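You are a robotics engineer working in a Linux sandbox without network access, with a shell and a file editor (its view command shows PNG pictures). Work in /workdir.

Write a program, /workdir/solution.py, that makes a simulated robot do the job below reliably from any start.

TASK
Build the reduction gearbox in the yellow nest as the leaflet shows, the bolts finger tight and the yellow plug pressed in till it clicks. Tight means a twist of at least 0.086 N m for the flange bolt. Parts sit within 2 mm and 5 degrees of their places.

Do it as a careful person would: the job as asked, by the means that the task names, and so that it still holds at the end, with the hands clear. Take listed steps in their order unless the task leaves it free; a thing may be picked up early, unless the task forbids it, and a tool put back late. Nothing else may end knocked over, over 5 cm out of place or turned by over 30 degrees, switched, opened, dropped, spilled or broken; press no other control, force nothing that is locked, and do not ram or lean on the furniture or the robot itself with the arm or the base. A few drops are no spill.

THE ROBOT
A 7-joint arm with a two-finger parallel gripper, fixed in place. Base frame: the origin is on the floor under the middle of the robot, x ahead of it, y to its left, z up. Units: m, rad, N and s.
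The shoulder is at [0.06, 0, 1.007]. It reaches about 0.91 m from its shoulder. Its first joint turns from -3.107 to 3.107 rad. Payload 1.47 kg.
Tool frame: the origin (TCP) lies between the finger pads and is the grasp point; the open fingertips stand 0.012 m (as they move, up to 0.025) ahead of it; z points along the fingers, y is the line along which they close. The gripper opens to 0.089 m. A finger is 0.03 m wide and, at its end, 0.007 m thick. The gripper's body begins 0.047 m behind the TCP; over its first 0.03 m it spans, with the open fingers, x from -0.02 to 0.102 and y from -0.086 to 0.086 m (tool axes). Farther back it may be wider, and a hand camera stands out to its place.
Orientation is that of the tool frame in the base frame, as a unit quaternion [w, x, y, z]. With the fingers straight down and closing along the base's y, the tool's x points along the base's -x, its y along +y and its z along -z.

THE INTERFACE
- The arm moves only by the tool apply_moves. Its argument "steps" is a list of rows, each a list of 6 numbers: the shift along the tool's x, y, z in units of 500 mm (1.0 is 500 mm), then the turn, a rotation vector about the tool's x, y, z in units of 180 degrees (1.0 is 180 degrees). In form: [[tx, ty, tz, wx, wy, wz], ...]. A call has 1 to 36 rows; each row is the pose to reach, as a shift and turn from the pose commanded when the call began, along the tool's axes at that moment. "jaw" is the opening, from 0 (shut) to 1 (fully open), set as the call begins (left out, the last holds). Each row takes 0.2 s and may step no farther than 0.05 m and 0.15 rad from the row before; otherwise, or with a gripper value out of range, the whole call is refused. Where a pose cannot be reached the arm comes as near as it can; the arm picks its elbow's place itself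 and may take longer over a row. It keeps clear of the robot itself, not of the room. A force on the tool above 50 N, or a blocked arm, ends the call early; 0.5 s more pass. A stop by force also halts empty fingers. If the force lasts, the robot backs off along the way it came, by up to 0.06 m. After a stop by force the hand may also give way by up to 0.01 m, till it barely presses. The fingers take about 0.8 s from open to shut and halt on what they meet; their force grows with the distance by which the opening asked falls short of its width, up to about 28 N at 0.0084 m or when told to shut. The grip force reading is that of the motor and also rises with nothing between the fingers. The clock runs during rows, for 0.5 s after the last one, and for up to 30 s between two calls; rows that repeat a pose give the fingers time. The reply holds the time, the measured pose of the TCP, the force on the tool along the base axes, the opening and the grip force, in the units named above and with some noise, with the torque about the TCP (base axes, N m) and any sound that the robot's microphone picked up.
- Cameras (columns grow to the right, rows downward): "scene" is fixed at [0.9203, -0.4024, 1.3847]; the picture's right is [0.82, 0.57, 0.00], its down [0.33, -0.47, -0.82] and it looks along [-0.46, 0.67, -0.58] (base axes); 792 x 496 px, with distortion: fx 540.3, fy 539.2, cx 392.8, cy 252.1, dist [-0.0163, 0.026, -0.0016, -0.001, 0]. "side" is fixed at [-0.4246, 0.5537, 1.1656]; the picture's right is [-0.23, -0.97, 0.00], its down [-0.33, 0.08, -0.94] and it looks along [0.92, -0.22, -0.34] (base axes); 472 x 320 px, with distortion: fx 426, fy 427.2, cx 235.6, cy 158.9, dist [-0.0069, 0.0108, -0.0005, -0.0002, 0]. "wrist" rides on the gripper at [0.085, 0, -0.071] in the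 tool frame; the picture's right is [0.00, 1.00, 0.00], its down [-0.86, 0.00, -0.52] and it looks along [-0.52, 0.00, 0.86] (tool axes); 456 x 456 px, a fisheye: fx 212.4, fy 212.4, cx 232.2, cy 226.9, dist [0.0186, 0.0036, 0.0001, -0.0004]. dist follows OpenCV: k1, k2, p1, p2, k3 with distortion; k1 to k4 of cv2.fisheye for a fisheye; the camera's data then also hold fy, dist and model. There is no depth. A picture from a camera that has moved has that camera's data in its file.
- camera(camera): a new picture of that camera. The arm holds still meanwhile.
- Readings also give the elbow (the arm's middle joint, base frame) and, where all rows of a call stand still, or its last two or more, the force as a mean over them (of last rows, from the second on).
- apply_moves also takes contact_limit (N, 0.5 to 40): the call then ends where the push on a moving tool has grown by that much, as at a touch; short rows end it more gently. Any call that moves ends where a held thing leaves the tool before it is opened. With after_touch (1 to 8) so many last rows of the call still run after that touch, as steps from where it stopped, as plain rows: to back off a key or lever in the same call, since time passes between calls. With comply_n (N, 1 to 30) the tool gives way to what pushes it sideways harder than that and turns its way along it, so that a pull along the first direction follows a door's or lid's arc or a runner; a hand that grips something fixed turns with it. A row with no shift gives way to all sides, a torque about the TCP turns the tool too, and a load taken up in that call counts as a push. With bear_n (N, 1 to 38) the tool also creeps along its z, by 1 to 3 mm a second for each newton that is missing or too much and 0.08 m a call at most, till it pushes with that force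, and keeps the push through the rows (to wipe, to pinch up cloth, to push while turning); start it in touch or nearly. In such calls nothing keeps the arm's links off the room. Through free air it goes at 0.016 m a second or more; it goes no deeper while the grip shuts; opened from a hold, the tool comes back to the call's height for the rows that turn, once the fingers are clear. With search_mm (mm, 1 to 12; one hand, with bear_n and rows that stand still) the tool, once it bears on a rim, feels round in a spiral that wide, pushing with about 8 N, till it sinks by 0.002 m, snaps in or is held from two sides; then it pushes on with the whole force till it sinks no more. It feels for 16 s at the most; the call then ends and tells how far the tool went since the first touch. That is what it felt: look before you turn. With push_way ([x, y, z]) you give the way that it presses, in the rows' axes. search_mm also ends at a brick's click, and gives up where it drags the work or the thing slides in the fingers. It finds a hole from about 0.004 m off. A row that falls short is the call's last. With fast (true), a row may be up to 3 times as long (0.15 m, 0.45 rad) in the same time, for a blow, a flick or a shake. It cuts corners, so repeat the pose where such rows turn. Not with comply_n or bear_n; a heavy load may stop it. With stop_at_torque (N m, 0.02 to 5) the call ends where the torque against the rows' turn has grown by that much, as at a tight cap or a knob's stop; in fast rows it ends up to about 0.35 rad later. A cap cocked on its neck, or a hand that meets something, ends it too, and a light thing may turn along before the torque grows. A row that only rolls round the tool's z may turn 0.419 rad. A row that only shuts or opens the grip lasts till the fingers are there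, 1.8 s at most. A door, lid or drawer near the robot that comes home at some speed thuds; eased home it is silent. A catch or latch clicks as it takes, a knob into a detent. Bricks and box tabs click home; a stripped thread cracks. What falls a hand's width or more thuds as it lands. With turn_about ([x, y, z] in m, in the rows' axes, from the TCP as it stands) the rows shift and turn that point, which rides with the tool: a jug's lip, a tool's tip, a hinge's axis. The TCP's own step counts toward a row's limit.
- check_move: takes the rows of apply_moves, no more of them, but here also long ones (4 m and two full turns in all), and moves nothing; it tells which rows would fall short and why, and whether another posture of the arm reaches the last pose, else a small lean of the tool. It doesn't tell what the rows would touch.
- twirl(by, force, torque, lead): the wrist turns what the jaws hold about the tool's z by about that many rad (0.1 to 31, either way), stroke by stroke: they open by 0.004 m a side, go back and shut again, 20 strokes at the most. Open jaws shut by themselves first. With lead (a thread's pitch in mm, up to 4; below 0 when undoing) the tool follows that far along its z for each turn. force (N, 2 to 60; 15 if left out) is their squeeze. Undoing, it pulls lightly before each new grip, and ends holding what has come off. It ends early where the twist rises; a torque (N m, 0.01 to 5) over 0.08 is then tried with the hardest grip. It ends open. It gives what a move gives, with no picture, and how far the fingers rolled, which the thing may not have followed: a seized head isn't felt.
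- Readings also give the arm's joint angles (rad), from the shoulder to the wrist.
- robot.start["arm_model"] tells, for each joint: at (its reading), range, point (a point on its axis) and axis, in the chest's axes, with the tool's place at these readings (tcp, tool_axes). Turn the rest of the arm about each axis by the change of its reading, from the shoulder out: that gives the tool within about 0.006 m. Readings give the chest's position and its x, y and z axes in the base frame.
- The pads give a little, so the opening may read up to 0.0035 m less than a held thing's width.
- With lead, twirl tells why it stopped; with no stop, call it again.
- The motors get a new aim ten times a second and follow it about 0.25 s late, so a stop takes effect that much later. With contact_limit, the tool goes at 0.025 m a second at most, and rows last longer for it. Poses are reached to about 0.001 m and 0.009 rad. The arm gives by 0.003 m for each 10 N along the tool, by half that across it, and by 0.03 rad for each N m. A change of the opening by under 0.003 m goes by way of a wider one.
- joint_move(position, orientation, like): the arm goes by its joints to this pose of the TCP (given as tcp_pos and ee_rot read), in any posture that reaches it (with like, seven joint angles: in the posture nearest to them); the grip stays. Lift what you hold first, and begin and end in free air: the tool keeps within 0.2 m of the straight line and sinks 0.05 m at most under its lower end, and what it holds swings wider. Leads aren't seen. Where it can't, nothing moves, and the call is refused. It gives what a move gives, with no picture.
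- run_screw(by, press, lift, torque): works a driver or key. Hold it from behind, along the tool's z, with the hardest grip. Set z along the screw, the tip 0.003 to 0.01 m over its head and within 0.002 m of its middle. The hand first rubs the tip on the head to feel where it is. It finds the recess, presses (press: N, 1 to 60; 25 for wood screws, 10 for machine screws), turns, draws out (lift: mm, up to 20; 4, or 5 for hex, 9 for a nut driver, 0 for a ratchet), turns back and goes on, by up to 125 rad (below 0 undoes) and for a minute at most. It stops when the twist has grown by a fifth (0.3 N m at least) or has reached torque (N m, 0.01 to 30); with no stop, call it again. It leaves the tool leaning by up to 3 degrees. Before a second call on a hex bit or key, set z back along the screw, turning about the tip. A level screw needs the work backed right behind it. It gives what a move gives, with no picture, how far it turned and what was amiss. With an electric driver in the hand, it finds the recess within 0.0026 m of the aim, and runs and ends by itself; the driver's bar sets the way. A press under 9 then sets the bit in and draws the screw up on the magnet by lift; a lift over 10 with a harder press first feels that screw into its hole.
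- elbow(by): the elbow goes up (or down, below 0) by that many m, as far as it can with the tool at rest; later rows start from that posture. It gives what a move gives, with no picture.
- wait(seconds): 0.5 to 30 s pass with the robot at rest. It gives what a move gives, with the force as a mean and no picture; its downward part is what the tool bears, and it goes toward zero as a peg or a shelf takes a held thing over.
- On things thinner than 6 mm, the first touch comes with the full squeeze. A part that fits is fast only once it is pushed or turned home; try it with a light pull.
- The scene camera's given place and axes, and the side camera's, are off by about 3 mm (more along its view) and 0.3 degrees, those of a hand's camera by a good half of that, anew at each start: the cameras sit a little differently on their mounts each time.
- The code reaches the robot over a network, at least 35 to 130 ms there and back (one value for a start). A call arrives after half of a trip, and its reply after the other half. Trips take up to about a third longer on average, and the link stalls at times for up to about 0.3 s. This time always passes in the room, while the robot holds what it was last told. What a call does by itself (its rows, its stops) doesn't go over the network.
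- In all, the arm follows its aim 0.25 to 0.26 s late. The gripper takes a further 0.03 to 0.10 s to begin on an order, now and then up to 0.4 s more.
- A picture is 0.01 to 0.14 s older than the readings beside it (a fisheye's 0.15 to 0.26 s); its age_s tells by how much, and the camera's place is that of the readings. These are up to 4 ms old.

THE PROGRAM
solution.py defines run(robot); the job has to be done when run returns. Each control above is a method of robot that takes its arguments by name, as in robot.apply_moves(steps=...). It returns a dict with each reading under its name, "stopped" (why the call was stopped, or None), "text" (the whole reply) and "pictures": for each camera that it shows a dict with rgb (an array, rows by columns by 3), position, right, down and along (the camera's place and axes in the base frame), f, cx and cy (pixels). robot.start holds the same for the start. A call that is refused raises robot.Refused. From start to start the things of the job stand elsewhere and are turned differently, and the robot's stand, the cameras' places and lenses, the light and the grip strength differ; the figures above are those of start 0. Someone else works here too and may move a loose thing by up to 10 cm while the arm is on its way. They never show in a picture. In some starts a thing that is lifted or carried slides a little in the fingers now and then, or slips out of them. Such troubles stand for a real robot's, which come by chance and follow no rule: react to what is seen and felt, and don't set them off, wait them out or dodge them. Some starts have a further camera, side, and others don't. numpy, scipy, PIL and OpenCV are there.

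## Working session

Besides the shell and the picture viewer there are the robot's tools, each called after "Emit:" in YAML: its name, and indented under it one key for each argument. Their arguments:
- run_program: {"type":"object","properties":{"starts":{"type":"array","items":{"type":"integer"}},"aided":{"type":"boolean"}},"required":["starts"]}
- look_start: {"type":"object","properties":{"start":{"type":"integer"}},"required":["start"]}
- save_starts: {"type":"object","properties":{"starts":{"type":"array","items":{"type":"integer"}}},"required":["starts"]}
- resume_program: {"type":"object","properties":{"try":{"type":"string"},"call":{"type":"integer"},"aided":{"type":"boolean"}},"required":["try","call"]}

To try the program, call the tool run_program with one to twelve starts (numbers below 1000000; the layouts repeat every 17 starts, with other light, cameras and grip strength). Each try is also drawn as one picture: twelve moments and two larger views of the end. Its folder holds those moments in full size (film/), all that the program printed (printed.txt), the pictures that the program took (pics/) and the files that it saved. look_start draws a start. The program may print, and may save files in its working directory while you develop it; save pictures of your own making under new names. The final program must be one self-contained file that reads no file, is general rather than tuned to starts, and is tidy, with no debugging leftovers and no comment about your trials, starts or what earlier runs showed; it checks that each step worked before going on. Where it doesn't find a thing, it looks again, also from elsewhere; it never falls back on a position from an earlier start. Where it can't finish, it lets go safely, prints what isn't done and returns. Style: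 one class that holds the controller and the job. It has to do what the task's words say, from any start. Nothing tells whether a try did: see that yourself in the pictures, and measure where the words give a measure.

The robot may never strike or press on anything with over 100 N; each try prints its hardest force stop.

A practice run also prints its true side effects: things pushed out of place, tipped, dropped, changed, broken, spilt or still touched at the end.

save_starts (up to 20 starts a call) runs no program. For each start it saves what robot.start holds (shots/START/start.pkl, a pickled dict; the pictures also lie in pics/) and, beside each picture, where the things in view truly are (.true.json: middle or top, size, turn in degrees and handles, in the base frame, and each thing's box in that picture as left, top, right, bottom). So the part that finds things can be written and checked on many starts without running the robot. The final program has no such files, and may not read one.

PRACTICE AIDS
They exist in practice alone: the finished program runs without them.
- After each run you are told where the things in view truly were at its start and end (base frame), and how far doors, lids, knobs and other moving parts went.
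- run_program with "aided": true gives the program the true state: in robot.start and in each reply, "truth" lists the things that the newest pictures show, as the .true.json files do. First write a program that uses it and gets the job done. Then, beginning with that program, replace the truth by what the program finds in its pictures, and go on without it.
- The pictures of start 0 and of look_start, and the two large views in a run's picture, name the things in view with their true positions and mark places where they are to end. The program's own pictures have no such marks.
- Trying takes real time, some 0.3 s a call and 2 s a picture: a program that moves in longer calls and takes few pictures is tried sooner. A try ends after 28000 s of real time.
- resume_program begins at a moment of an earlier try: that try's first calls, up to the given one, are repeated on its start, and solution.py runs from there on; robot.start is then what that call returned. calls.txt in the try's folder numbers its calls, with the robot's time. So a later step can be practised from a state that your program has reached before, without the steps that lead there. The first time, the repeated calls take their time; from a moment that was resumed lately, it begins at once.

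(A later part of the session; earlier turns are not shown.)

View /workdir/v/m.png

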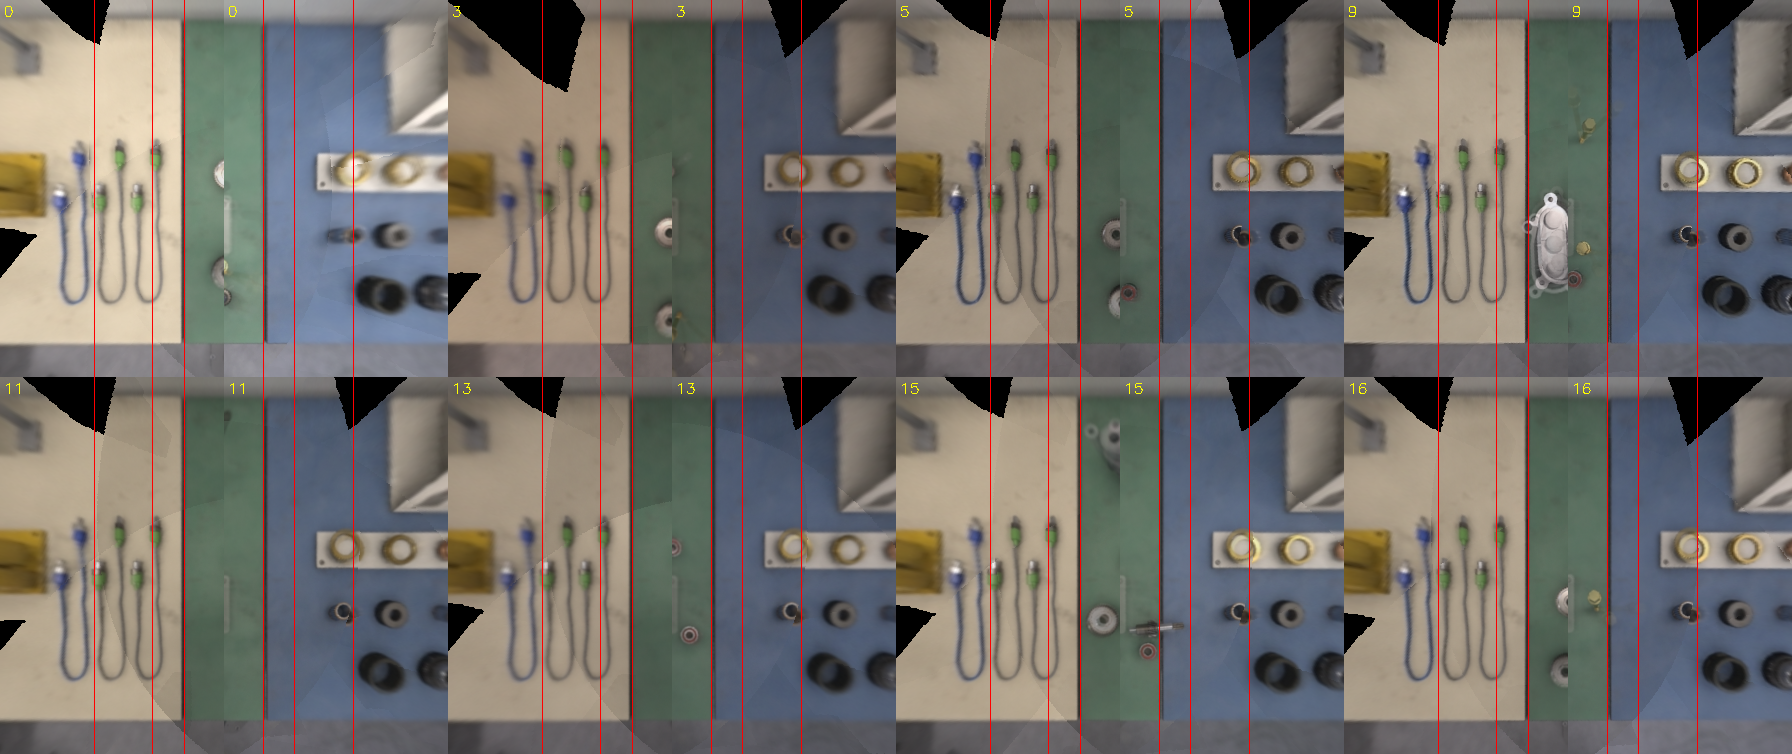

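```bash
cd /workdir && cat build.sh && ls src dev data | head -150 && cat src/a_base.py
```

```text
#!/bin/sh
# build.sh [dev]: joins the parts into solution.py
cd /workdir; cat src/[a-y]_*.py > dev/gb.py
if [ "$1" = dev ]; then cat dev/gb.py src/z_shim.py > solution.py; elif [ "$1" = final ]; then cp dev/gb.py solution.py; fi
data:
cal0.pkl
cal1.pkl
cal10.pkl
cal11.pkl
cal12.pkl
cal13.pkl
cal14.pkl
cal15.pkl
cal16.pkl
cal2.pkl
cal3.pkl
cal4.pkl
cal5.pkl
cal6.pkl
cal7.pkl
cal8.pkl
cal9.pkl
found0.pkl
found1.pkl
found10.pkl
found11.pkl
found12.pkl
found13.pkl
found14.pkl
found15.pkl
found16.pkl
found2.pkl
found3.pkl
found4.pkl
found5.pkl
found6.pkl
found7.pkl
found8.pkl
found9.pkl
survey0.pkl
survey1.pkl
survey10.pkl
survey11.pkl
survey12.pkl
survey13.pkl
survey14.pkl
survey15.pkl
survey16.pkl
survey2.pkl
survey3.pkl
survey4.pkl
survey5.pkl
survey6.pkl
survey7.pkl
survey8.pkl
survey9.pkl

dev:
__pycache__
all27.sh
crop.py
ds.py
ex.py
fit.py
gb.py
lib.py
mont.py
t1.py
t10.py
t11.py
t12.py
t13.py
t2.py
t20.py
t21.py
t22.py
t23.py
t24.py
t25.py
t26.py
t27.py
t28.py
t29.py
t3.py
t30.py
t31.py
t32.py
t4.py
t5.py
t6.py
t7.py
t8.py
t9.py

src:
a_base.py
b_parts.py
c_vision.py
"""Builds the reduction gearbox in the yellow nest.

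Lengths are millimetres and poses are 4x4 matrices. Most of the work is done in
the bench frame: its origin is on the table under the middle of the nest, x runs
along the table to the right, y away from the robot and z up.
"""
from types import SimpleNamespace

import cv2
import numpy as np
from scipy.optimize import least_squares
from scipy.spatial.transform import Rotation

UP = np.array([0.0, 0.0, 1.0])

# ------------------------------------------------------------------ the bench

TABLE_HEIGHT = 730.0
NEST_TOP, PLATE_TOP = 12.0, 21.7
TABLE = (-447, -203, 447, 342)            # rectangles: left, front, right, back
NEST = (-107, -71, 107, 71)
PLATE = (147, -51, 377, 39)
LABEL = (-38, -69, 38, -51)
LEAFLET_WIDTH, LEAFLET_SLOPE, LEAFLET_TOP = 420.0, 1.73, 265.0
POSTS = [(-86.5, 0), (-70, 16), (-70, -16), (68, 46), (68, -46), (85, 30), (85, -30)]
POST_TOP = 29.0
# Screws and holes that serve as calibration marks: x, y, z, radius.
MARKS = np.array(
    [(x, y, NEST_TOP + 0.2, 4.0) for x in (-96, 96) for y in (-60, 60)]
    + [(x, y, PLATE_TOP, 6.5) for x, y in ((177, 19), (247, 19), (167, -31), (212, -31))]
    + [(x, -31, PLATE_TOP, 4.3) for x in (262, 310, 358)])

# ------------------------------------------------------------------- geometry


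def pose(position=(0, 0, 0), rotvec=(0, 0, 0)):
    """The pose with this position and rotation vector."""
    matrix = np.eye(4)
    matrix[:3, :3] = cv2.Rodrigues(np.array(rotvec, float))[0]
    matrix[:3, 3] = position
    return matrix


def turned(position, yaw):
    return pose(position, (0, 0, yaw))


def raised(matrix, height):
    return pose((0, 0, height)) @ matrix


def apply(matrix, points):
    return points @ matrix[:3, :3].T + matrix[:3, 3]


def inverse(matrix):
    return np.linalg.inv(matrix)


def rotvec_of(matrix):
    return Rotation.from_matrix(matrix[:3, :3]).as_rotvec()


def wrap(angle):
    return (angle + np.pi) % (2 * np.pi) - np.pi


def bearing_of(vector):
    return np.arctan2(vector[1], vector[0])


def ring(count):
    """Unit vectors round the z axis."""
    angle = (np.arange(count) + 0.5) * 2 * np.pi / count
    return np.stack([np.cos(angle), np.sin(angle), 0 * angle], 1)


def inside(rectangle, x, y, margin=0.0):
    left, front, right, back = rectangle
    return (x > left - margin) & (x < right + margin) & (y > front - margin) & (y < back + margin)


def support_height(x, y):
    return NEST_TOP * inside(NEST, x, y) + PLATE_TOP * inside(PLATE, x, y)


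# ------------------------------------------------------------------- the hand

OPEN = 89.0
PAD = 16.0                                # half the width of a finger
CAMERA_MOUNT = pose((85, 0, -70.6), (0, -0.5433, 0)) @ turned((0, 0, 0), np.pi / 2)


def fingertip(width):
    """How far the fingertips stand ahead of the TCP at this opening."""
    return np.sqrt(55.0 ** 2 - (35.465 - (OPEN - width) / 2) ** 2) - 30.04


def finger_boxes(width):
    """One finger with its linkage, as boxes x0, x1, y0, y1, z0, z1 in the tool frame."""
    y, z = width / 2, fingertip(width)
    return [(-PAD, PAD, y, y + 7.5, z - 41, z), (-9, 9, y, y + 14.5, z - 45, z - 8),
            (-14, 14, max(y - 2, 0), y + 18, -50, z - 41), (-13, 13, y + 6, y + 31, -60, z - 51),
            (-8, 8, y + 6, y + 42, -70, z - 58), (-8, 8, y + 6, y + 51, -80, z - 65)]


# The hand's body, its camera and the wrist (the halves with y > 0).
BODY_BOXES = [(-24, 31, 0, 52, -75, -47), (-38, 38, 0, 53, -170, -75), (-59, -38, 0, 18, -120, -81),
              (74, 111, 0, 15, -101, -66), (38, 74, 0, 7, -128, -92), (-50, 50, 0, 55, -290, -170)]

# ------------------------------------------------------------------- pictures


def distort(lens, x, y, z):
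    """Pixel coordinates of points given in a camera's own frame."""
    k = [float(value) for value in lens["dist"]]
    if lens["model"] == "fisheye":
        radius = np.sqrt(x * x + y * y) + 1e-6
        angle = np.arctan2(radius, z)
        square = angle * angle
        scale = angle * (1 + square * (k[0] + square * (k[1] + square * (k[2] + square * k[3])))) / radius
    else:
        square = (x * x + y * y) / (z * z)
        scale = (1 + square * (k[0] + square * k[1])) / z
    return x * scale * lens["f"] + lens["cx"], y * scale * lens["fy"] + lens["cy"]


def project(view, points):
    local = (np.asarray(points, np.float32) - view.pose[:3, 3].astype(np.float32)) \
        @ view.pose[:3, :3].astype(np.float32)
    return distort(view.lens, local[..., 0], local[..., 1], local[..., 2])


def sample(image, pixels):
    """The image at these pixel coordinates, zero outside it."""
    u, v = (np.asarray(p, np.float32) for p in pixels)
    values = cv2.remap(image, u.reshape(-1, u.shape[-1]), v.reshape(-1, u.shape[-1]), cv2.INTER_LINEAR)
    return values.reshape(u.shape + image.shape[2:])


def fisheye_rays(lens):
    """The direction of each pixel in the camera's frame."""
    rows, columns = lens["rgb"].shape[:2]
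    x, y = np.meshgrid((np.arange(columns) - lens["cx"]) / lens["f"], (np.arange(rows) - lens["cy"]) / lens["fy"])
    radius = np.hypot(x, y) + 1e-9
    angles = np.linspace(0, 1.7, 400)
    radii = (distort(lens, np.sin(angles), 0 * angles, np.cos(angles))[0] - lens["cx"]) / lens["f"]
    angle = np.interp(radius, radii, angles)
    return np.dstack([x / radius * np.sin(angle), y / radius * np.sin(angle), np.cos(angle)]).astype(np.float32)


def unobstructed(lens, mount, width):
    """Mask of the wrist picture without its dark corners and the hand."""
    rows, columns = lens["rgb"].shape[:2]
    mask = np.zeros((rows, columns), np.uint8)
    cv2.circle(mask, (round(lens["cx"]), round(lens["cy"])), round(1.05 * lens["f"]), 1, -1)
    camera = SimpleNamespace(lens=lens, pose=mount)
    for x0, x1, y0, y1, z0, z1 in finger_boxes(width) + BODY_BOXES[:1]:
        for side in (-1, 1):
            corners = [(x, side * y, z) for x in (x0, x1) for y in np.linspace(y0, y1, 3) for z in (z0, z1)]
            outline = cv2.convexHull(np.stack(project(camera, corners), 1))
            cv2.fillConvexPoly(mask, np.round(outline).astype(np.int32), 0)
    mask[round(lens["cy"] + 0.6 * lens["f"]):] = 0
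    return cv2.erode(mask, np.ones((5, 5)), borderValue=0)


def edge_field(rgb, mask):
    """Edges as (cos, sin) of twice their normal's angle, scaled to about 1 on their crest."""
    smooth = cv2.GaussianBlur(rgb.astype(np.float32), (0, 0), 0.6)
    dx, dy = cv2.Scharr(smooth, -1, 1, 0) / 32, cv2.Scharr(smooth, -1, 0, 1) / 32
    xx, yy, xy = (dx * dx).mean(2), (dy * dy).mean(2), (dx * dy).mean(2)
    strength = np.sqrt(xx + yy)
    scale = mask / ((strength + 1e-3) * (cv2.dilate(strength, np.ones((3, 3))) + 3.0))
    return np.dstack([(xx - yy) * scale, 2 * xy * scale, mask]).astype(np.float32)


def make_view(picture, tool, width, mount, rays):
    mask = unobstructed(picture, mount, width)
    return SimpleNamespace(lens=picture, tool=tool, pose=tool @ mount, rays=rays, mask=mask,
                           edges=edge_field(picture["rgb"], mask), cues=None)


def edge_normals(view, points, tangents):
    """What edge_field holds where the picture has an edge along these tangents."""
    (u0, v0), (u1, v1) = project(view, points - 0.5 * tangents), project(view, points + 0.5 * tangents)
    angle = 2 * np.arctan2(u1 - u0, v0 - v1)
    return np.stack([np.cos(angle), np.sin(angle)], -1)


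def edge_response(view, points, normals):
    return (sample(view.edges, project(view, points))[..., :2] * normals).sum(-1)


# ---------------------------------------------------------------- calibration


def find_nest(picture):
    """Rough pose of the bench frame in the base frame from one picture, or None."""
    step = 4.0
    x, y = np.meshgrid(np.arange(-900, 1000, step), np.arange(-950, 950, step))
    camera = SimpleNamespace(lens=picture, pose=np.eye(4))
    camera.pose[:3] = np.column_stack([picture[key] for key in ("right", "down", "along", "position")])
    camera.pose[:3, 3] *= 1000
    points = np.dstack([x, y, 0 * x + TABLE_HEIGHT + NEST_TOP])
    sight = points - camera.pose[:3, 3]
    ahead = sight @ camera.pose[:3, 2] > 0.45 * np.linalg.norm(sight, axis=2)
    red, green, blue = np.moveaxis(sample(picture["rgb"], project(camera, points)) * ahead[..., None] * 1.0, 2, 0)
    table = (green > 1.12 * red) & (green > 1.02 * blue) & (green > 30)
    yellow = ((red > 1.9 * blue) & (green > 1.6 * blue) & (red > 0.95 * green) & (red > 60)).astype(np.uint8)
    yellow = cv2.morphologyEx(yellow, cv2.MORPH_OPEN, np.ones((3, 3)))
    best, best_misfit = None, 110.0
    for contour in cv2.findContours(yellow, cv2.RETR_EXTERNAL, cv2.CHAIN_APPROX_SIMPLE)[0]:
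        (column, row), (length, depth), angle = cv2.minAreaRect(contour)
        if length < depth:
            length, depth, angle = depth, length, angle + 90
        border = cv2.drawContours(np.zeros_like(yellow), [contour], -1, 1, 15)
        cv2.drawContours(border, [contour], -1, 0, -1)
        misfit = abs(length * step - 2 * NEST[2]) + abs(depth * step - 2 * NEST[3]) \
            + 100 * (1 - table[border > 0].mean())
        if misfit < best_misfit:
            frame = turned((x[0, 0] + column * step, y[0, 0] + row * step, TABLE_HEIGHT), np.radians(angle))
            best = frame if frame[:2, 1] @ frame[:2, 3] > 0 else frame @ turned((0, 0, 0), np.pi)
            best_misfit = misfit
    return best


def circle_response(view, centre, radius, span, step):
    """How well a level circle shows on a grid of places round the centre; None if out of sight."""
    around = ring(20)
    points = centre + radius * around
    sight = view.pose[:3, 3] - centre
    if sample(view.edges, project(view, points))[:, 2].min() < 1 or np.linalg.norm(sight) > 1.6 * sight[2]:
        return None
    shifts = np.arange(-span, span + 1e-6, step)
    grid = np.dstack([*np.meshgrid(shifts, shifts), np.zeros((len(shifts),) * 2)])
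    normals = edge_normals(view, points, np.cross(UP, around))
    return grid, edge_response(view, points + grid[:, :, None], normals).mean(-1)


def match_marks(views):
    """The shift and turn of the bench frame, up to 3 cm and 6 degrees, that best meets the marks."""
    span, shifts = 54, np.arange(-30, 31)
    maps = np.zeros((len(MARKS), 2 * span + 1, 2 * span + 1), np.float32)
    for view in views:
        for index, mark in enumerate(MARKS):
            found = circle_response(view, mark[:3], mark[3], span, 1.0)
            if found is not None:
                maps[index] += cv2.GaussianBlur(cv2.dilate(found[1].clip(0) ** 2, np.ones((5, 5))), (0, 0), 1.5)
    x, y = np.meshgrid(shifts, shifts)
    trials = []
    for yaw in np.radians(np.arange(-6, 6.1, 0.5)):
        moved = apply(turned((0, 0, 0), yaw), MARKS[:, :3]) - MARKS[:, :3] + span
        total = sum(sample(grid, (x + dx, y + dy)) for grid, (dx, dy, _) in zip(maps, moved))
        peak = total.argmax()
        trials.append((total.flat[peak], x.flat[peak], y.flat[peak], yaw))
    _, dx, dy, yaw = max(trials)
    return turned((dx, dy, 0), yaw)


def calibrate(views, mount):
    """Solves for the bench frame (within the views' frame) and the camera's mount.

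    Returns both and the number of sightings of marks that agree with them.
    """
    frame, agreeing = match_marks(views), 0

    def cameras(x):
        return [SimpleNamespace(lens=view.lens, edges=view.edges, pose=view.tool @ mount @ pose(x[3:6], x[6:] / 200))
                for view in views]

    def marks(x):
        return apply(frame @ turned((x[0], x[1], 0), x[2] / 200), MARKS[:, :3])

    def residuals(x):
        seen, places = cameras(x), marks(x)
        errors = [np.array(project(seen[i], places[j]), float) - pixel for i, j, pixel in sightings]
        return np.concatenate(errors + [x[3:] / 20])

    x = np.zeros(9)
    for span, step in ((6.0, 0.4), (2.0, 0.15), (1.2, 0.1)):
        sightings = []
        for i, camera in enumerate(cameras(x)):
            for j, place in enumerate(marks(x)):
                found = circle_response(camera, place, MARKS[j, 3], span, step)
                if found is not None and found[1].max() > 0.45:
                    weight = (found[1] - 0.9 * found[1].max()).clip(0)
                    shift = (found[0] * weight[..., None]).sum((0, 1)) / weight.sum()
                    sightings.append((i, j, np.array(project(camera, place + shift), float)))
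        if len(sightings) < 8:
            return frame, mount, 0
        solution = least_squares(lambda d: residuals(x + d - 1), np.ones(9), loss="cauchy",
                                 f_scale=step * 2, diff_step=0.02)
        x = x + solution.x - 1
        agreeing = int((np.linalg.norm(solution.fun[:-6].reshape(-1, 2), axis=1) < 0.7).sum())
    return frame @ turned((x[0], x[1], 0), x[2] / 200), mount @ pose(x[3:6], x[6:] / 200), agreeing
```

```bash
cd /workdir && cat src/b_parts.py
```

```text
# ------------------------------------------------------------------ the parts

STEEL, BLACK, BRASS, YELLOW, RED, SHADE, HOLE = range(7)
POCKETS = {"input": -37.5, "middle": 0.0, "drive": 37.5}
BOLT_HOLES = [(-70, 0), (68, 30), (68, -30)]
DOWEL_HOLES = [(18, 40), (-30, -36)]


def lathe(*sections):
    """A round part from sections (radius, from, to, colour); later ones show on earlier ones."""
    return [(0, 0, *section) for section in sections]


def posts(places, *section):
    return [(x, y, *section) for x, y in places]


def shell(inset, *section):
    """The pear-shaped outline that case and cover share."""
    return [(x, 0, min(34.0, 34 + 0.24 * x) - inset, *section) for x in np.linspace(-37.5, 37.5, 9)]


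# Every part is a union of upright cylinders (x, y, radius, from, to, colour) standing on z = 0.
SHAPES = {kind: np.array(cylinders, np.float32) for kind, cylinders in {
    "case": shell(0, 0, 26, STEEL) + posts(BOLT_HOLES, 10, 0, 26, STEEL) + posts(DOWEL_HOLES, 9.8, 0, 26, STEEL)
    + shell(5.5, 25, 26, SHADE) + posts(BOLT_HOLES, 3.8, 25, 26, HOLE) + posts(DOWEL_HOLES, 5.8, 25, 26, HOLE),
    "cover": shell(0.7, 0, 43, STEEL) + posts(BOLT_HOLES, 9.5, 0, 54, STEEL) + posts(DOWEL_HOLES, 9.8, 0, 12.4, STEEL)
    + posts([(x, 0) for x in np.linspace(-37.5, 37.5, 9)], 19.4, 43, 54, STEEL)
    + posts(BOLT_HOLES, 4.2, 53, 54, HOLE) + posts([(-37.5, 0), (37.5, 0)], 7, 53, 54, HOLE)
    + lathe((8.8, 53, 54, HOLE)) + posts(DOWEL_HOLES, 5.8, 11.4, 12.4, HOLE),
    "bearing": lathe((14, 0, 11.4, STEEL), (12.1, 0, 11.4, RED), (7.8, 0, 11.4, SHADE), (5.7, 0, 11.4, HOLE)),
    "gear": lathe((24.4, 0, 11.5, STEEL), (7.5, 0, 11.5, HOLE)),
    "spacer": lathe((10.6, 0, 18, BRASS), (7.3, 0, 18, HOLE)),
    "dowel": lathe((5.6, 0.6, 21, BLACK)),
    "plug": lathe((9, 0, 6, YELLOW), (12.6, 6, 16, YELLOW), (10, 15, 16, BRASS)),
    "bolt": lathe((3.8, 0, 60.5, BRASS), (8.9, 60.5, 62, BRASS), (6.4, 62, 71, BRASS)),
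    "layshaft": lathe((5.7, 0.5, 11, STEEL), (8.3, 11, 32, STEEL), (12.8, 15, 28, STEEL), (7.5, 32, 45, STEEL),
                      (5.2, 45, 57, STEEL)),
    "input shaft": lathe((5.7, 0.5, 11, STEEL), (8.4, 11, 46, STEEL), (12.8, 31, 43, STEEL), (5.7, 46, 70.5, STEEL),
                         (5.1, 70.5, 87.5, BLACK)),
    "drive shaft": lathe((5.7, 0.5, 12, STEEL), (10.5, 12, 14, STEEL), (7.5, 14, 45, STEEL), (5.6, 45, 71, STEEL),
                         (5.2, 71, 87.5, BLACK)),
}.items()}
COUNTS = {kind: {"bearing": 6, "gear": 2, "dowel": 2, "bolt": 3}.get(kind, 1) for kind in SHAPES}
CASTINGS = ("case", "cover")
# How a part rests on its side: the height of its foot's middle and the slope of its axis.
ON_ITS_SIDE = {"bearing": (14, 0), "spacer": (10.5, 0), "dowel": (6, 0), "plug": (12.5, 0), "bolt": (3.8, 0.078),
               "layshaft": (11.5, 0), "input shaft": (11.5, 0), "drive shaft": (11.4, -0.07)}


def length_of(kind):
    return float(SHAPES[kind][:, 4].max())


def radius_of(kind):
    return float((np.hypot(*SHAPES[kind][:, :2].T) + SHAPES[kind][:, 2]).max())


def extent_of(kind):
    return max(radius_of(kind), length_of(kind) / 2)


def part(kind, place):
    """A part at a pose that has its origin at the part's foot and z along its axis."""
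    return SimpleNamespace(kind=kind, pose=place, shape=SHAPES[kind], centre=apply(place, UP * length_of(kind) / 2),
                           tilt=np.arccos(np.clip(place[2, 2], -1, 1)))


def moved(thing, motion):
    return part(thing.kind, motion @ thing.pose)


def apart_from(things, *left_out):
    return [thing for thing in things if all(thing is not other for other in left_out)]


def cast(shape, origin, directions):
    """How far each ray goes before it meets the shape (inf if never), and which cylinder it meets."""
    x, y, radius, bottom, top = shape[:, :5].T
    ox, oy = origin[0] - x, origin[1] - y
    dx, dy, dz = directions.T[..., None] + 1e-7
    a, b = dx * dx + dy * dy, dx * ox + dy * oy
    square = b * b - a * (ox * ox + oy * oy - radius * radius)
    root = np.sqrt(square.clip(0))
    low, high = (bottom - origin[2]) / dz, (top - origin[2]) / dz
    enter = np.maximum((-b - root) / a, np.minimum(low, high))
    leave = np.minimum((root - b) / a, np.maximum(low, high))
    enter = np.where((square > 0) & (enter < leave) & (enter > 0), enter - 1e-3 * np.arange(len(x)), np.inf)
    return enter.min(1), enter.argmin(1)


def distance_to(thing, origin, directions):
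    return cast(thing.shape, apply(inverse(thing.pose), origin), directions @ thing.pose[:3, :3])


def silhouette(view, thing, limit=np.inf):
    """At most about limit of the pixels that show the thing.

    Returns their rows, columns, points and colours, and how many pixels each stands for.
    """
    x, y, radius, bottom, top = thing.shape[:, :5].T
    box = [(a, b, c) for a in np.linspace((x - radius).min(), (x + radius).max(), 3)
           for b in np.linspace((y - radius).min(), (y + radius).max(), 3)
           for c in np.linspace(bottom.min(), top.max(), 3)]
    u, v = project(view, apply(thing.pose, np.array(box)))
    left, right = np.clip([u.min() - 1, u.max() + 2], 0, view.mask.shape[1]).astype(int)
    upper, lower = np.clip([v.min() - 1, v.max() + 2], 0, view.mask.shape[0]).astype(int)
    stride = int(np.sqrt((right - left) * (lower - upper) / limit)) + 1
    rows, columns = np.mgrid[upper:lower:stride, left:right:stride].reshape(2, -1)
    directions = view.rays[rows, columns] @ view.pose[:3, :3].T.astype(np.float32)
    distance, index = distance_to(thing, view.pose[:3, 3], directions)
    hit = np.isfinite(distance)
    points = view.pose[:3, 3] + directions[hit] * distance[hit, None]
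    return rows[hit], columns[hit], points, thing.shape[index[hit], 5].astype(int), stride * stride
```

```bash
cd /workdir && cat src/c_vision.py
```

```text
# --------------------------------------------------------------- seeing parts

TABLE_TINT = np.array([-0.18, -0.15])     # log(red / green) and log(blue / green) of the table
FIXTURES = [SimpleNamespace(pose=np.eye(4), shape=np.array([(*cylinder, HOLE)], np.float32)) for cylinder in
            posts(POSTS, 7.2, NEST_TOP, POST_TOP - 1) + posts([(155.5, 31), (368.5, 31)], 4.5, 21, PLATE_TOP)
            + posts([(317, 19)], 7, 21, PLATE_TOP) + [(x, y, radius + 0.5, z - 1, z) for x, y, z, radius in MARKS]]


def ramp(value, start, end):
    return ((value - start) / (end - start)).clip(0, 1)


def disc(radius):
    return cv2.getStructuringElement(cv2.MORPH_ELLIPSE, (2 * radius + 1,) * 2)


def covered_by(view, things, margin):
    """Mask of the pixels that the things cover, widened by a margin."""
    mask = np.zeros_like(view.mask)
    for thing in things:
        rows, columns, _, _, _ = silhouette(view, thing)
        mask[rows, columns] = 1
    return cv2.dilate(mask, disc(margin))


def find_leaflet(views):
    """The rectangle that the leaflet's stand takes up: where no view shows the green table."""
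    step = 2.0
    x, y = np.meshgrid(np.arange(-400, 400, step), np.arange(50, 300, step))
    green = np.zeros(x.shape, np.float32)
    for view in views:
        pixels = project(view, np.dstack([x, y, 0 * x]))
        logs = np.log(sample(view.lens["rgb"], pixels) + 6.0)
        green = np.maximum(green, ramp(logs[..., 1] - logs[..., 0], 0.05, 0.11) * sample(view.mask, pixels))
    border, width = 6, int(LEAFLET_WIDTH / step)
    pattern = np.ones((50, width + 2 * border), np.float32)
    pattern[border:, border:-border] = -1
    _, _, _, (column, row) = cv2.minMaxLoc(cv2.matchTemplate(green.astype(np.float32), pattern, cv2.TM_CCORR))
    left, front = float(x[0, column + border]), float(y[row + border, 0])
    return left - 4, front - 4, left + LEAFLET_WIDTH + 2, TABLE[3] + 5.0


def backgrounds(view, stand):
    """Masks of the plain surfaces (table, nest, plate and the two side tables) and of the nest's label."""
    directions = view.rays @ view.pose[:3, :3].T.astype(np.float32)
    slopes = directions[..., :2] / np.minimum(directions[..., 2:], -1e-3)
    east, north, above = (float(value) for value in view.pose[:3, 3])

    def within(rectangle, *heights):
        return np.any([inside(rectangle, east + slopes[..., 0] * (z - above), north + slopes[..., 1] * (z - above))
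                       for z in map(float, heights)], 0)

    left, front, right, back = TABLE
    leaflet = np.any([within((stand[0], stand[1] + z / LEAFLET_SLOPE, *stand[2:]), z)
                      for z in np.arange(0, min(LEAFLET_TOP, above - 1), 12.0).tolist()], 0)
    plate = within(PLATE, *np.linspace(0, PLATE_TOP, 5))
    nest = within(NEST, *np.linspace(0, NEST_TOP, 4))
    masks = [within(TABLE, 0) & ~plate & ~nest, within(NEST, NEST_TOP) & ~plate, within(PLATE, PLATE_TOP),
             within((left - 200, front, left - 7, back), 0), within((right + 7, front, right + 200, back), 0) & ~plate]
    return [cv2.erode((mask & ~leaflet).astype(np.uint8), disc(2)) > 0 for mask in masks], within(LABEL, NEST_TOP)


def add_cues(view, stand, known):
    """Rates each pixel, per colour, from -1 (plain surface) over 0 (can't tell) to 1 or more (a part)."""
    logs = np.log(cv2.GaussianBlur(view.lens["rgb"].astype(np.float32), (0, 0), 0.5) + 6)
    tint, light = logs[..., ::2] - logs[..., 1:2], logs.mean(2)
    usable = (view.mask > 0) & (covered_by(view, FIXTURES, 1) == 0)
    bare = usable & (covered_by(view, known, 2) == 0)
    odd, level, rated = np.zeros_like(light), np.zeros_like(light), np.zeros_like(usable)
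    balance, table_light = np.zeros(2, np.float32), np.median(light[usable])
    surfaces, label = backgrounds(view, stand)
    for index, mask in enumerate(surfaces):
        if (mask & bare).sum() < 100:
            continue
        usual_tint, usual_light = np.median(tint[mask & bare], 0), np.median(light[mask & bare])
        tolerance = 0.65 if index == 1 else 0.03 + 0.26 * np.linalg.norm(usual_tint)      # the nest glares
        odd[mask] = np.linalg.norm(tint[mask] - usual_tint, axis=1) / tolerance
        level[mask] = light[mask] - usual_light
        rated |= mask & usable
        if index == 0:
            balance, table_light = (usual_tint - TABLE_TINT).astype(np.float32), usual_light
    plain = (rated & bare & (odd < 0.6) & (abs(level) < 0.45)).astype(np.float32)
    level -= cv2.blur(level * plain, (41, 41)) / (cv2.blur(plain, (41, 41)) + 0.02)
    level[surfaces[2]] *= 1.8                                 # the plate is very even
    level[label], odd[label] = 0.7 * level[label].clip(None, 0), 0
    presence = (2 * ramp(np.sqrt(odd ** 2 + (level / 0.33) ** 2), 0.45, 1.45) - 1) * rated
    red, blue = np.moveaxis(tint - balance, 2, 0)
    dark, golden = ramp(np.minimum(level, light - table_light), -0.3, -0.8), ramp(blue, -0.22, -0.38)
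    ruddy = ramp(red, 0.12, 0.24) * (1 - golden)
    steel = 1 - (0.9 * golden * (1 - dark) + 0.6 * ruddy) * ~surfaces[1]           # steel mirrors the nest
    likeness = [steel, 1.4 * dark - 0.1, 0.3 + 0.9 * golden, 1.6 * ramp(blue, -0.45, -0.85) - 0.1,
                0.3 + 1.7 * ruddy, steel]
    view.cues = np.stack([np.where(presence > 0, presence * like, presence) for like in likeness]
                         + [0 * presence, presence]).astype(np.float32)


def without(view, things):
    """The view with all evidence of these things taken out."""
    keep = covered_by(view, things, 2) == 0
    if keep[view.mask > 0].all():
        return view
    return SimpleNamespace(**{**vars(view), "cues": view.cues * keep, "edges": view.edges * keep[..., None]})


def outline(view, thing, occluders):
    """The visible edges of the thing, as points and the short strokes that they stand for."""
    eye = apply(inverse(thing.pose), view.pose[:3, 3])
    spacing = 3.0 if thing.kind in CASTINGS else 2.0
    points, strokes, owners = [], [], []
    for index, (x, y, radius, bottom, top, _) in enumerate(thing.shape):
        around = ring(int(2 * np.pi * radius / spacing))
        for z in (bottom, top):
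            points.append((x, y, z) + radius * around)
            strokes.append(spacing * np.cross(UP, around))
        towards = eye[:2] - (x, y)
        heights = np.arange(bottom + spacing / 2, top, spacing)[:, None]
        for side in (-1, 1):
            angle = bearing_of(towards) + side * np.arccos(min(1, radius / np.hypot(*towards)))
            points.append((x + radius * np.cos(angle), y + radius * np.sin(angle), 0) + heights * UP)
            strokes.append(spacing * UP + 0 * heights)
        owners += [index] * (2 * len(around) + 2 * len(heights))
    points, strokes, owner = np.vstack(points), np.vstack(strokes), thing.shape[owners]
    x, y, radius, bottom, top, colour = thing.shape.T
    merged = (np.hypot(points[:, :1] - x, points[:, 1:2] - y) < radius - 0.05) & (owner[:, 5:] == colour) \
        & (points[:, 2:] >= bottom) & (points[:, 2:] <= top)
    points, strokes = apply(thing.pose, points[~merged.any(1)]), strokes[~merged.any(1)] @ thing.pose[:3, :3].T
    sight = points - view.pose[:3, 3]
    distance = np.linalg.norm(sight, axis=1)
    visible = sample(view.edges, project(view, points))[:, 2] > 0.99
    for other in [thing, *occluders]:
        visible &= distance_to(other, view.pose[:3, 3], sight / distance[:, None])[0] > distance - 0.8
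    return points[visible], strokes[visible]


def nearest_views(views, point, count):
    """The views, so many at most, that show this point from closest."""
    showing = [view for view in views if sample(view.mask, project(view, point[None]))[0]
               and (point - view.pose[:3, 3]) @ view.pose[:3, 2] > 0]
    return sorted(showing, key=lambda view: np.linalg.norm(view.pose[:3, 3] - point))[:count]


def probes_for(view, thing, occluders, coloured):
    """Points on the thing at which to ask the view for edges and for colour."""
    points, strokes = outline(view, thing, occluders)
    if len(points) < 3:
        return None
    lengths = np.hypot(*np.array(project(view, points + strokes / 2)) - project(view, points - strokes / 2))
    rows, columns, patch, colours, size = silhouette(view, thing, 300)
    rated = (view.cues[-1, rows, columns] != 0) & (colours != HOLE) if coloured else np.zeros(len(rows), bool)
    return SimpleNamespace(view=view, points=np.vstack([points, patch] if coloured else [points]).astype(np.float32),
                           normals=(edge_normals(view, points, strokes) * lengths[:, None]).astype(np.float32),
                           colours=colours, size=size, area=size * rated.sum(), edge=lengths.sum())


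def evidence(probes, motions):
    """For each motion of the probed thing, how many pixels agree in colour and how many in edges."""
    area, edge = np.zeros(len(motions)), np.zeros(len(motions))
    for probe in probes:
        view, count = probe.view, len(probe.normals)
        matrix = (inverse(view.pose) @ motions).astype(np.float32)
        local = matrix[:, :3, :3] @ probe.points.T + matrix[:, :3, 3:]
        u, v = distort(view.lens, local[:, 0], local[:, 1], local[:, 2])
        edge += sample(view.edges, (u[:, :count], v[:, :count]))[..., :2].reshape(len(u), -1) @ probe.normals.ravel()
        if len(probe.points) > count:
            rows, columns = view.mask.shape
            pixels = u[:, count:], v[:, count:].clip(0, rows - 1) + rows * probe.colours
            area += probe.size * sample(view.cues.reshape(-1, columns), pixels).sum(1)
    return area, edge


def fit(views, thing, spread, axes=None, occluders=(), colour_weight=1.0, trials=60, passes=2):
    """Moves the thing to where the views show it best.

    spread is how far it may be off, as a shift along and a turn about each of the axes.
    The result carries a score, and how well colour and edges agree (1 is fully).
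    """
    random = np.random.default_rng(0)
    spread = np.array(spread, float)
    for _ in range(passes):
        probes = list(filter(None, (probes_for(view, thing, occluders, colour_weight > 0) for view in views)))
        pivot = np.eye(4) if axes is None else axes.copy()
        pivot[:3, 3] = thing.centre
        best, deviation = np.zeros(6), spread
        for _ in range(5):
            steps = best + deviation * random.standard_normal((trials, 6)) * (np.arange(trials) > 0)[:, None]
            motions = np.tile(np.eye(4), (trials, 1, 1))
            motions[:, :3, :3], motions[:, :3, 3] = Rotation.from_rotvec(steps[:, 3:]).as_matrix(), steps[:, :3]
            motions = pivot @ motions @ inverse(pivot)
            area, edge = evidence(probes, motions)
            order = np.argsort(-colour_weight * area - 2 * edge, kind="stable")
            best = steps[order[0]]
            deviation = 0.2 * deviation + 0.8 * np.sqrt(((steps[order[1:7]] - best) ** 2).mean(0))
        thing, spread = moved(thing, motions[order[0]]), spread / 3
    thing.area, thing.edge = sum(probe.area for probe in probes) + 1e-6, sum(probe.edge for probe in probes) + 1e-6
    thing.colour, thing.edges = area[order[0]] / thing.area, edge[order[0]] / thing.edge
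    thing.score = colour_weight * thing.area * (thing.colour - 0.25) + 2 * thing.edge * (thing.edges - 0.15)
    return thing


def surface_points(kind, spacing):
    """Points all over a part, with their colours."""
    points, colours = [], []
    for x, y, radius, bottom, top, colour in SHAPES[kind]:
        for z in np.linspace(bottom, top, int((top - bottom) / spacing) + 2):
            for circle in np.arange(radius, 0, -spacing) if z in (bottom, top) else [radius]:
                points.append((x, y, z) + circle * ring(max(3, int(2 * np.pi * circle / spacing))))
                colours += [colour] * len(points[-1])
    return np.vstack(points), np.array(colours)


def resting_poses(kind):
    """The ways a part may rest at the origin of a level surface."""
    if kind in CASTINGS:
        return [turned((0, 0, 0), yaw) for yaw in np.radians(np.arange(0, 360, 10))]
    poses = [np.eye(4)]
    if kind == "drive shaft":
        poses.append(pose((0, 0, -11.7)))                     # in its hole in the plate
    if kind.endswith("shaft"):
        poses.append(pose((0, 0, 12)))                        # on top of a flat part
    if kind in ("plug", "bolt"):
        poses.append(pose((0, 0, length_of(kind)), (np.pi, 0, 0)))
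    if kind in ON_ITS_SIDE:
        height, slope = ON_ITS_SIDE[kind]
        lying = pose((-length_of(kind) / 2, 0, height), (0, np.pi / 2 - slope, 0))
        poses += [turned((0, 0, 0), yaw) @ lying for yaw in np.radians(np.arange(0, 360, 15))]
    return poses


def templates(kind):
    """Resting poses, with points inside the part in each, their colours, and its volume."""
    random = np.random.default_rng(0)
    x, y, radius, bottom, top, colour = SHAPES[kind].T
    low, high = np.array([(x - radius).min(), (y - radius).min(), 0]), \
        np.array([(x + radius).max(), (y + radius).max(), top.max()])
    points = random.uniform(low, high, (1500, 3))
    within = (np.hypot(points[:, :1] - x, points[:, 1:2] - y) < radius) & (points[:, 2:] > bottom) \
        & (points[:, 2:] < top)
    colours = colour[(within * np.arange(len(x))).argmax(1)].astype(int)
    solid = np.flatnonzero(within.any(1) & (colours != HOLE))
    chosen = solid[:120 if kind in CASTINGS else 60]
    poses = resting_poses(kind)
    return poses, np.array([apply(place, points[chosen]) for place in poses]), colours[chosen], \
        np.prod(high - low) * len(solid) / len(points)


TEMPLATES = {kind: templates(kind) for kind in SHAPES}


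def occupancy(views, points, channels):
    """How strongly the views agree that these points lie inside something, for each channel of cues."""
    total, weight = 0.0, 0.5
    for view in views:
        pixels = project(view, points)
        nearness = np.minimum(2, 280.0 ** 2 / ((points - view.pose[:3, 3].astype(np.float32)) ** 2).sum(-1))
        cues = np.stack([sample(view.cues[channel], pixels) for channel in [-1, *channels]])
        total = total + nearness * (cues[1:] + 0.5 * cues[1:].clip(None, 0))
        weight = weight + nearness * abs(cues[0])
    return total / weight


def guesses(views, spot, kinds, step):
    """For each kind, its likeliest upright and other resting poses that would cover the spot."""
    rise = 5.0
    span = int(max(map(extent_of, kinds), default=0) * 2 / step) + 8
    line = np.arange(-span, span + 1) * step
    z, y, x = np.meshgrid(np.arange(2.5, 100, rise), line + spot[1], line + spot[0], indexing="ij")
    volume = occupancy(views, np.stack([x, y, z], -1).astype(np.float32), [*range(RED + 1)])[[*range(RED + 1), STEEL]]
    found = []
    for kind in kinds:
        poses, points, colours, size = TEMPLATES[kind]
        near = int(extent_of(kind) / step) + 2
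        rows, columns = np.mgrid[-near:near + 1, -near:near + 1].reshape(2, -1)
        seeds = np.column_stack([spot[0] + columns * step, spot[1] + rows * step, 0 * rows])
        seeds[:, 2] = support_height(seeds[:, 0], seeds[:, 1])
        rated = []
        for place, inner in zip(poses, points):
            cells = np.round(inner[:, :2] / step).astype(int)
            covering = np.ones((2 * span + 1,) * 2, np.uint8)
            covering[span - cells[:, 1], span - cells[:, 0]] = 0
            covering = cv2.distanceTransform(covering, cv2.DIST_L2, 3)[span + rows, span + columns] * step < 10
            layers = ((seeds[covering, 2:] + inner[:, 2]) / rise).astype(int).clip(0, len(z) - 1)
            means = volume[colours, layers, span + rows[covering, None] + cells[:, 1],
                           span + columns[covering, None] + cells[:, 0]].mean(1)
            east, north, _ = seeds[covering][means >= means.max() - 0.02].mean(0)
            thing = part(kind, pose((east, north, support_height(east, north))) @ place)
            thing.score = size * means.max().clip(0) ** 2
            if means.max() > 0.12:
                rated.append(thing)
        distinct = []
        for thing in sorted(rated, key=lambda thing: (thing.tilt > 0.1, -thing.score)):
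            if all(np.linalg.norm(rotvec_of(inverse(thing.pose) @ other.pose)) > 0.8
                   or thing.tilt + other.tilt < 0.1 and kind not in CASTINGS for other in distinct) \
                    and sum(other.tilt > 0.1 or kind in CASTINGS for other in distinct) < 2 + (kind in CASTINGS):
                distinct.append(thing)
        found += distinct
    return found


def freedom(thing, shift):
    """How a resting part may be off from where it was thought to be."""
    upright = abs(thing.pose[2, 2]) > 0.9 and thing.kind not in CASTINGS
    return shift, shift, 0, 0, 0, 0 if upright else 1.5 * shift / extent_of(thing.kind)


def unexplained(views):
    """A map of the bench that is high where something stands on it, with its x and y."""
    x, y = np.meshgrid(np.arange(TABLE[0] - 60, TABLE[2] + 60, 3.0), np.arange(TABLE[1], TABLE[3], 3.0))
    points = np.array([np.dstack([x, y, support_height(x, y) + z]) for z in (6, 17)], np.float32)
    strength = cv2.GaussianBlur(occupancy(views, points, [-1])[0].max(0).clip(0), (0, 0), 2.0)
    return (strength + cv2.GaussianBlur(strength, (0, 0), 6.0)) * np.where(abs(x) > TABLE[2] + 15, 0.25, 1), x, y


def merit(thing):
    return thing.edges + 0.3 * min(thing.colour, 1)


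def identify(views, spot, kinds):
    """The part that best explains what the views show at the spot, or None."""
    rivals = guesses(views, spot, [kind for kind in kinds if kind in CASTINGS], 6.0) \
        + guesses(views, spot, [kind for kind in kinds if kind not in CASTINGS], 3.0)
    rivals.sort(key=lambda thing: -thing.score * (3 if thing.tilt < 0.1 else 1))
    for count, shown, shift in ((10, 3, 2.5), (3, 5, 1.0)):
        rivals = [fit(views[:shown], thing, freedom(thing, shift), passes=1) for thing in rivals[:count]]
        rivals.sort(key=lambda thing: -thing.score)
    if DEBUG: DEBUG(spot, 0, rivals)
    if not rivals or rivals[0].score < 200:
        return None
    best = rivals[0]
    if best.edges < 0.4:                                      # it may lean on something
        leaning = fit(views, best, (2, 2, 2, 0.1, 0.1, 0.05), trials=200)
        best = leaning if leaning.score > 1.15 * best.score else best
    return best if best.colour > 0.3 and merit(best) > 0.38 else None


def detect(views, known, wanted):
    """Finds loose parts, at most as many of each kind as wanted, beside the known ones."""
    def short_of(things):
        return [kind for kind in wanted if sum(thing.kind == kind for thing in things) < wanted[kind]]

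    found = []
    for any_number in (True, False):
        bare, barren = [without(view, known + found) for view in views], []
        strength, x, y = unexplained(bare)
        while short_of(found) and len(barren) < 12:
            for spot in barren:
                strength[np.hypot(x - spot[0], y - spot[1]) < 16] = 0
            peak = strength.argmax()
            if strength.flat[peak] < 0.1:
                break
            spot = np.array([x.flat[peak], y.flat[peak], 10])
            near = nearest_views(bare, spot, 5)
            kinds = [kind for kind in wanted if kind in short_of(found)
                     or any_number and wanted[kind] and kind not in CASTINGS]
            thing = identify(near, spot, kinds) if near else None
            if thing is None:
                barren.append(spot)
                continue
            found.append(thing)
            bare = [without(view, [thing]) for view in bare]
            strength, x, y = unexplained(bare)
        found = [thing for kind in wanted for thing in
                 sorted((thing for thing in found if thing.kind == kind), key=merit, reverse=True)[:wanted[kind]]]
        if not short_of(found):
            break
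    return found
DEBUG=None
```

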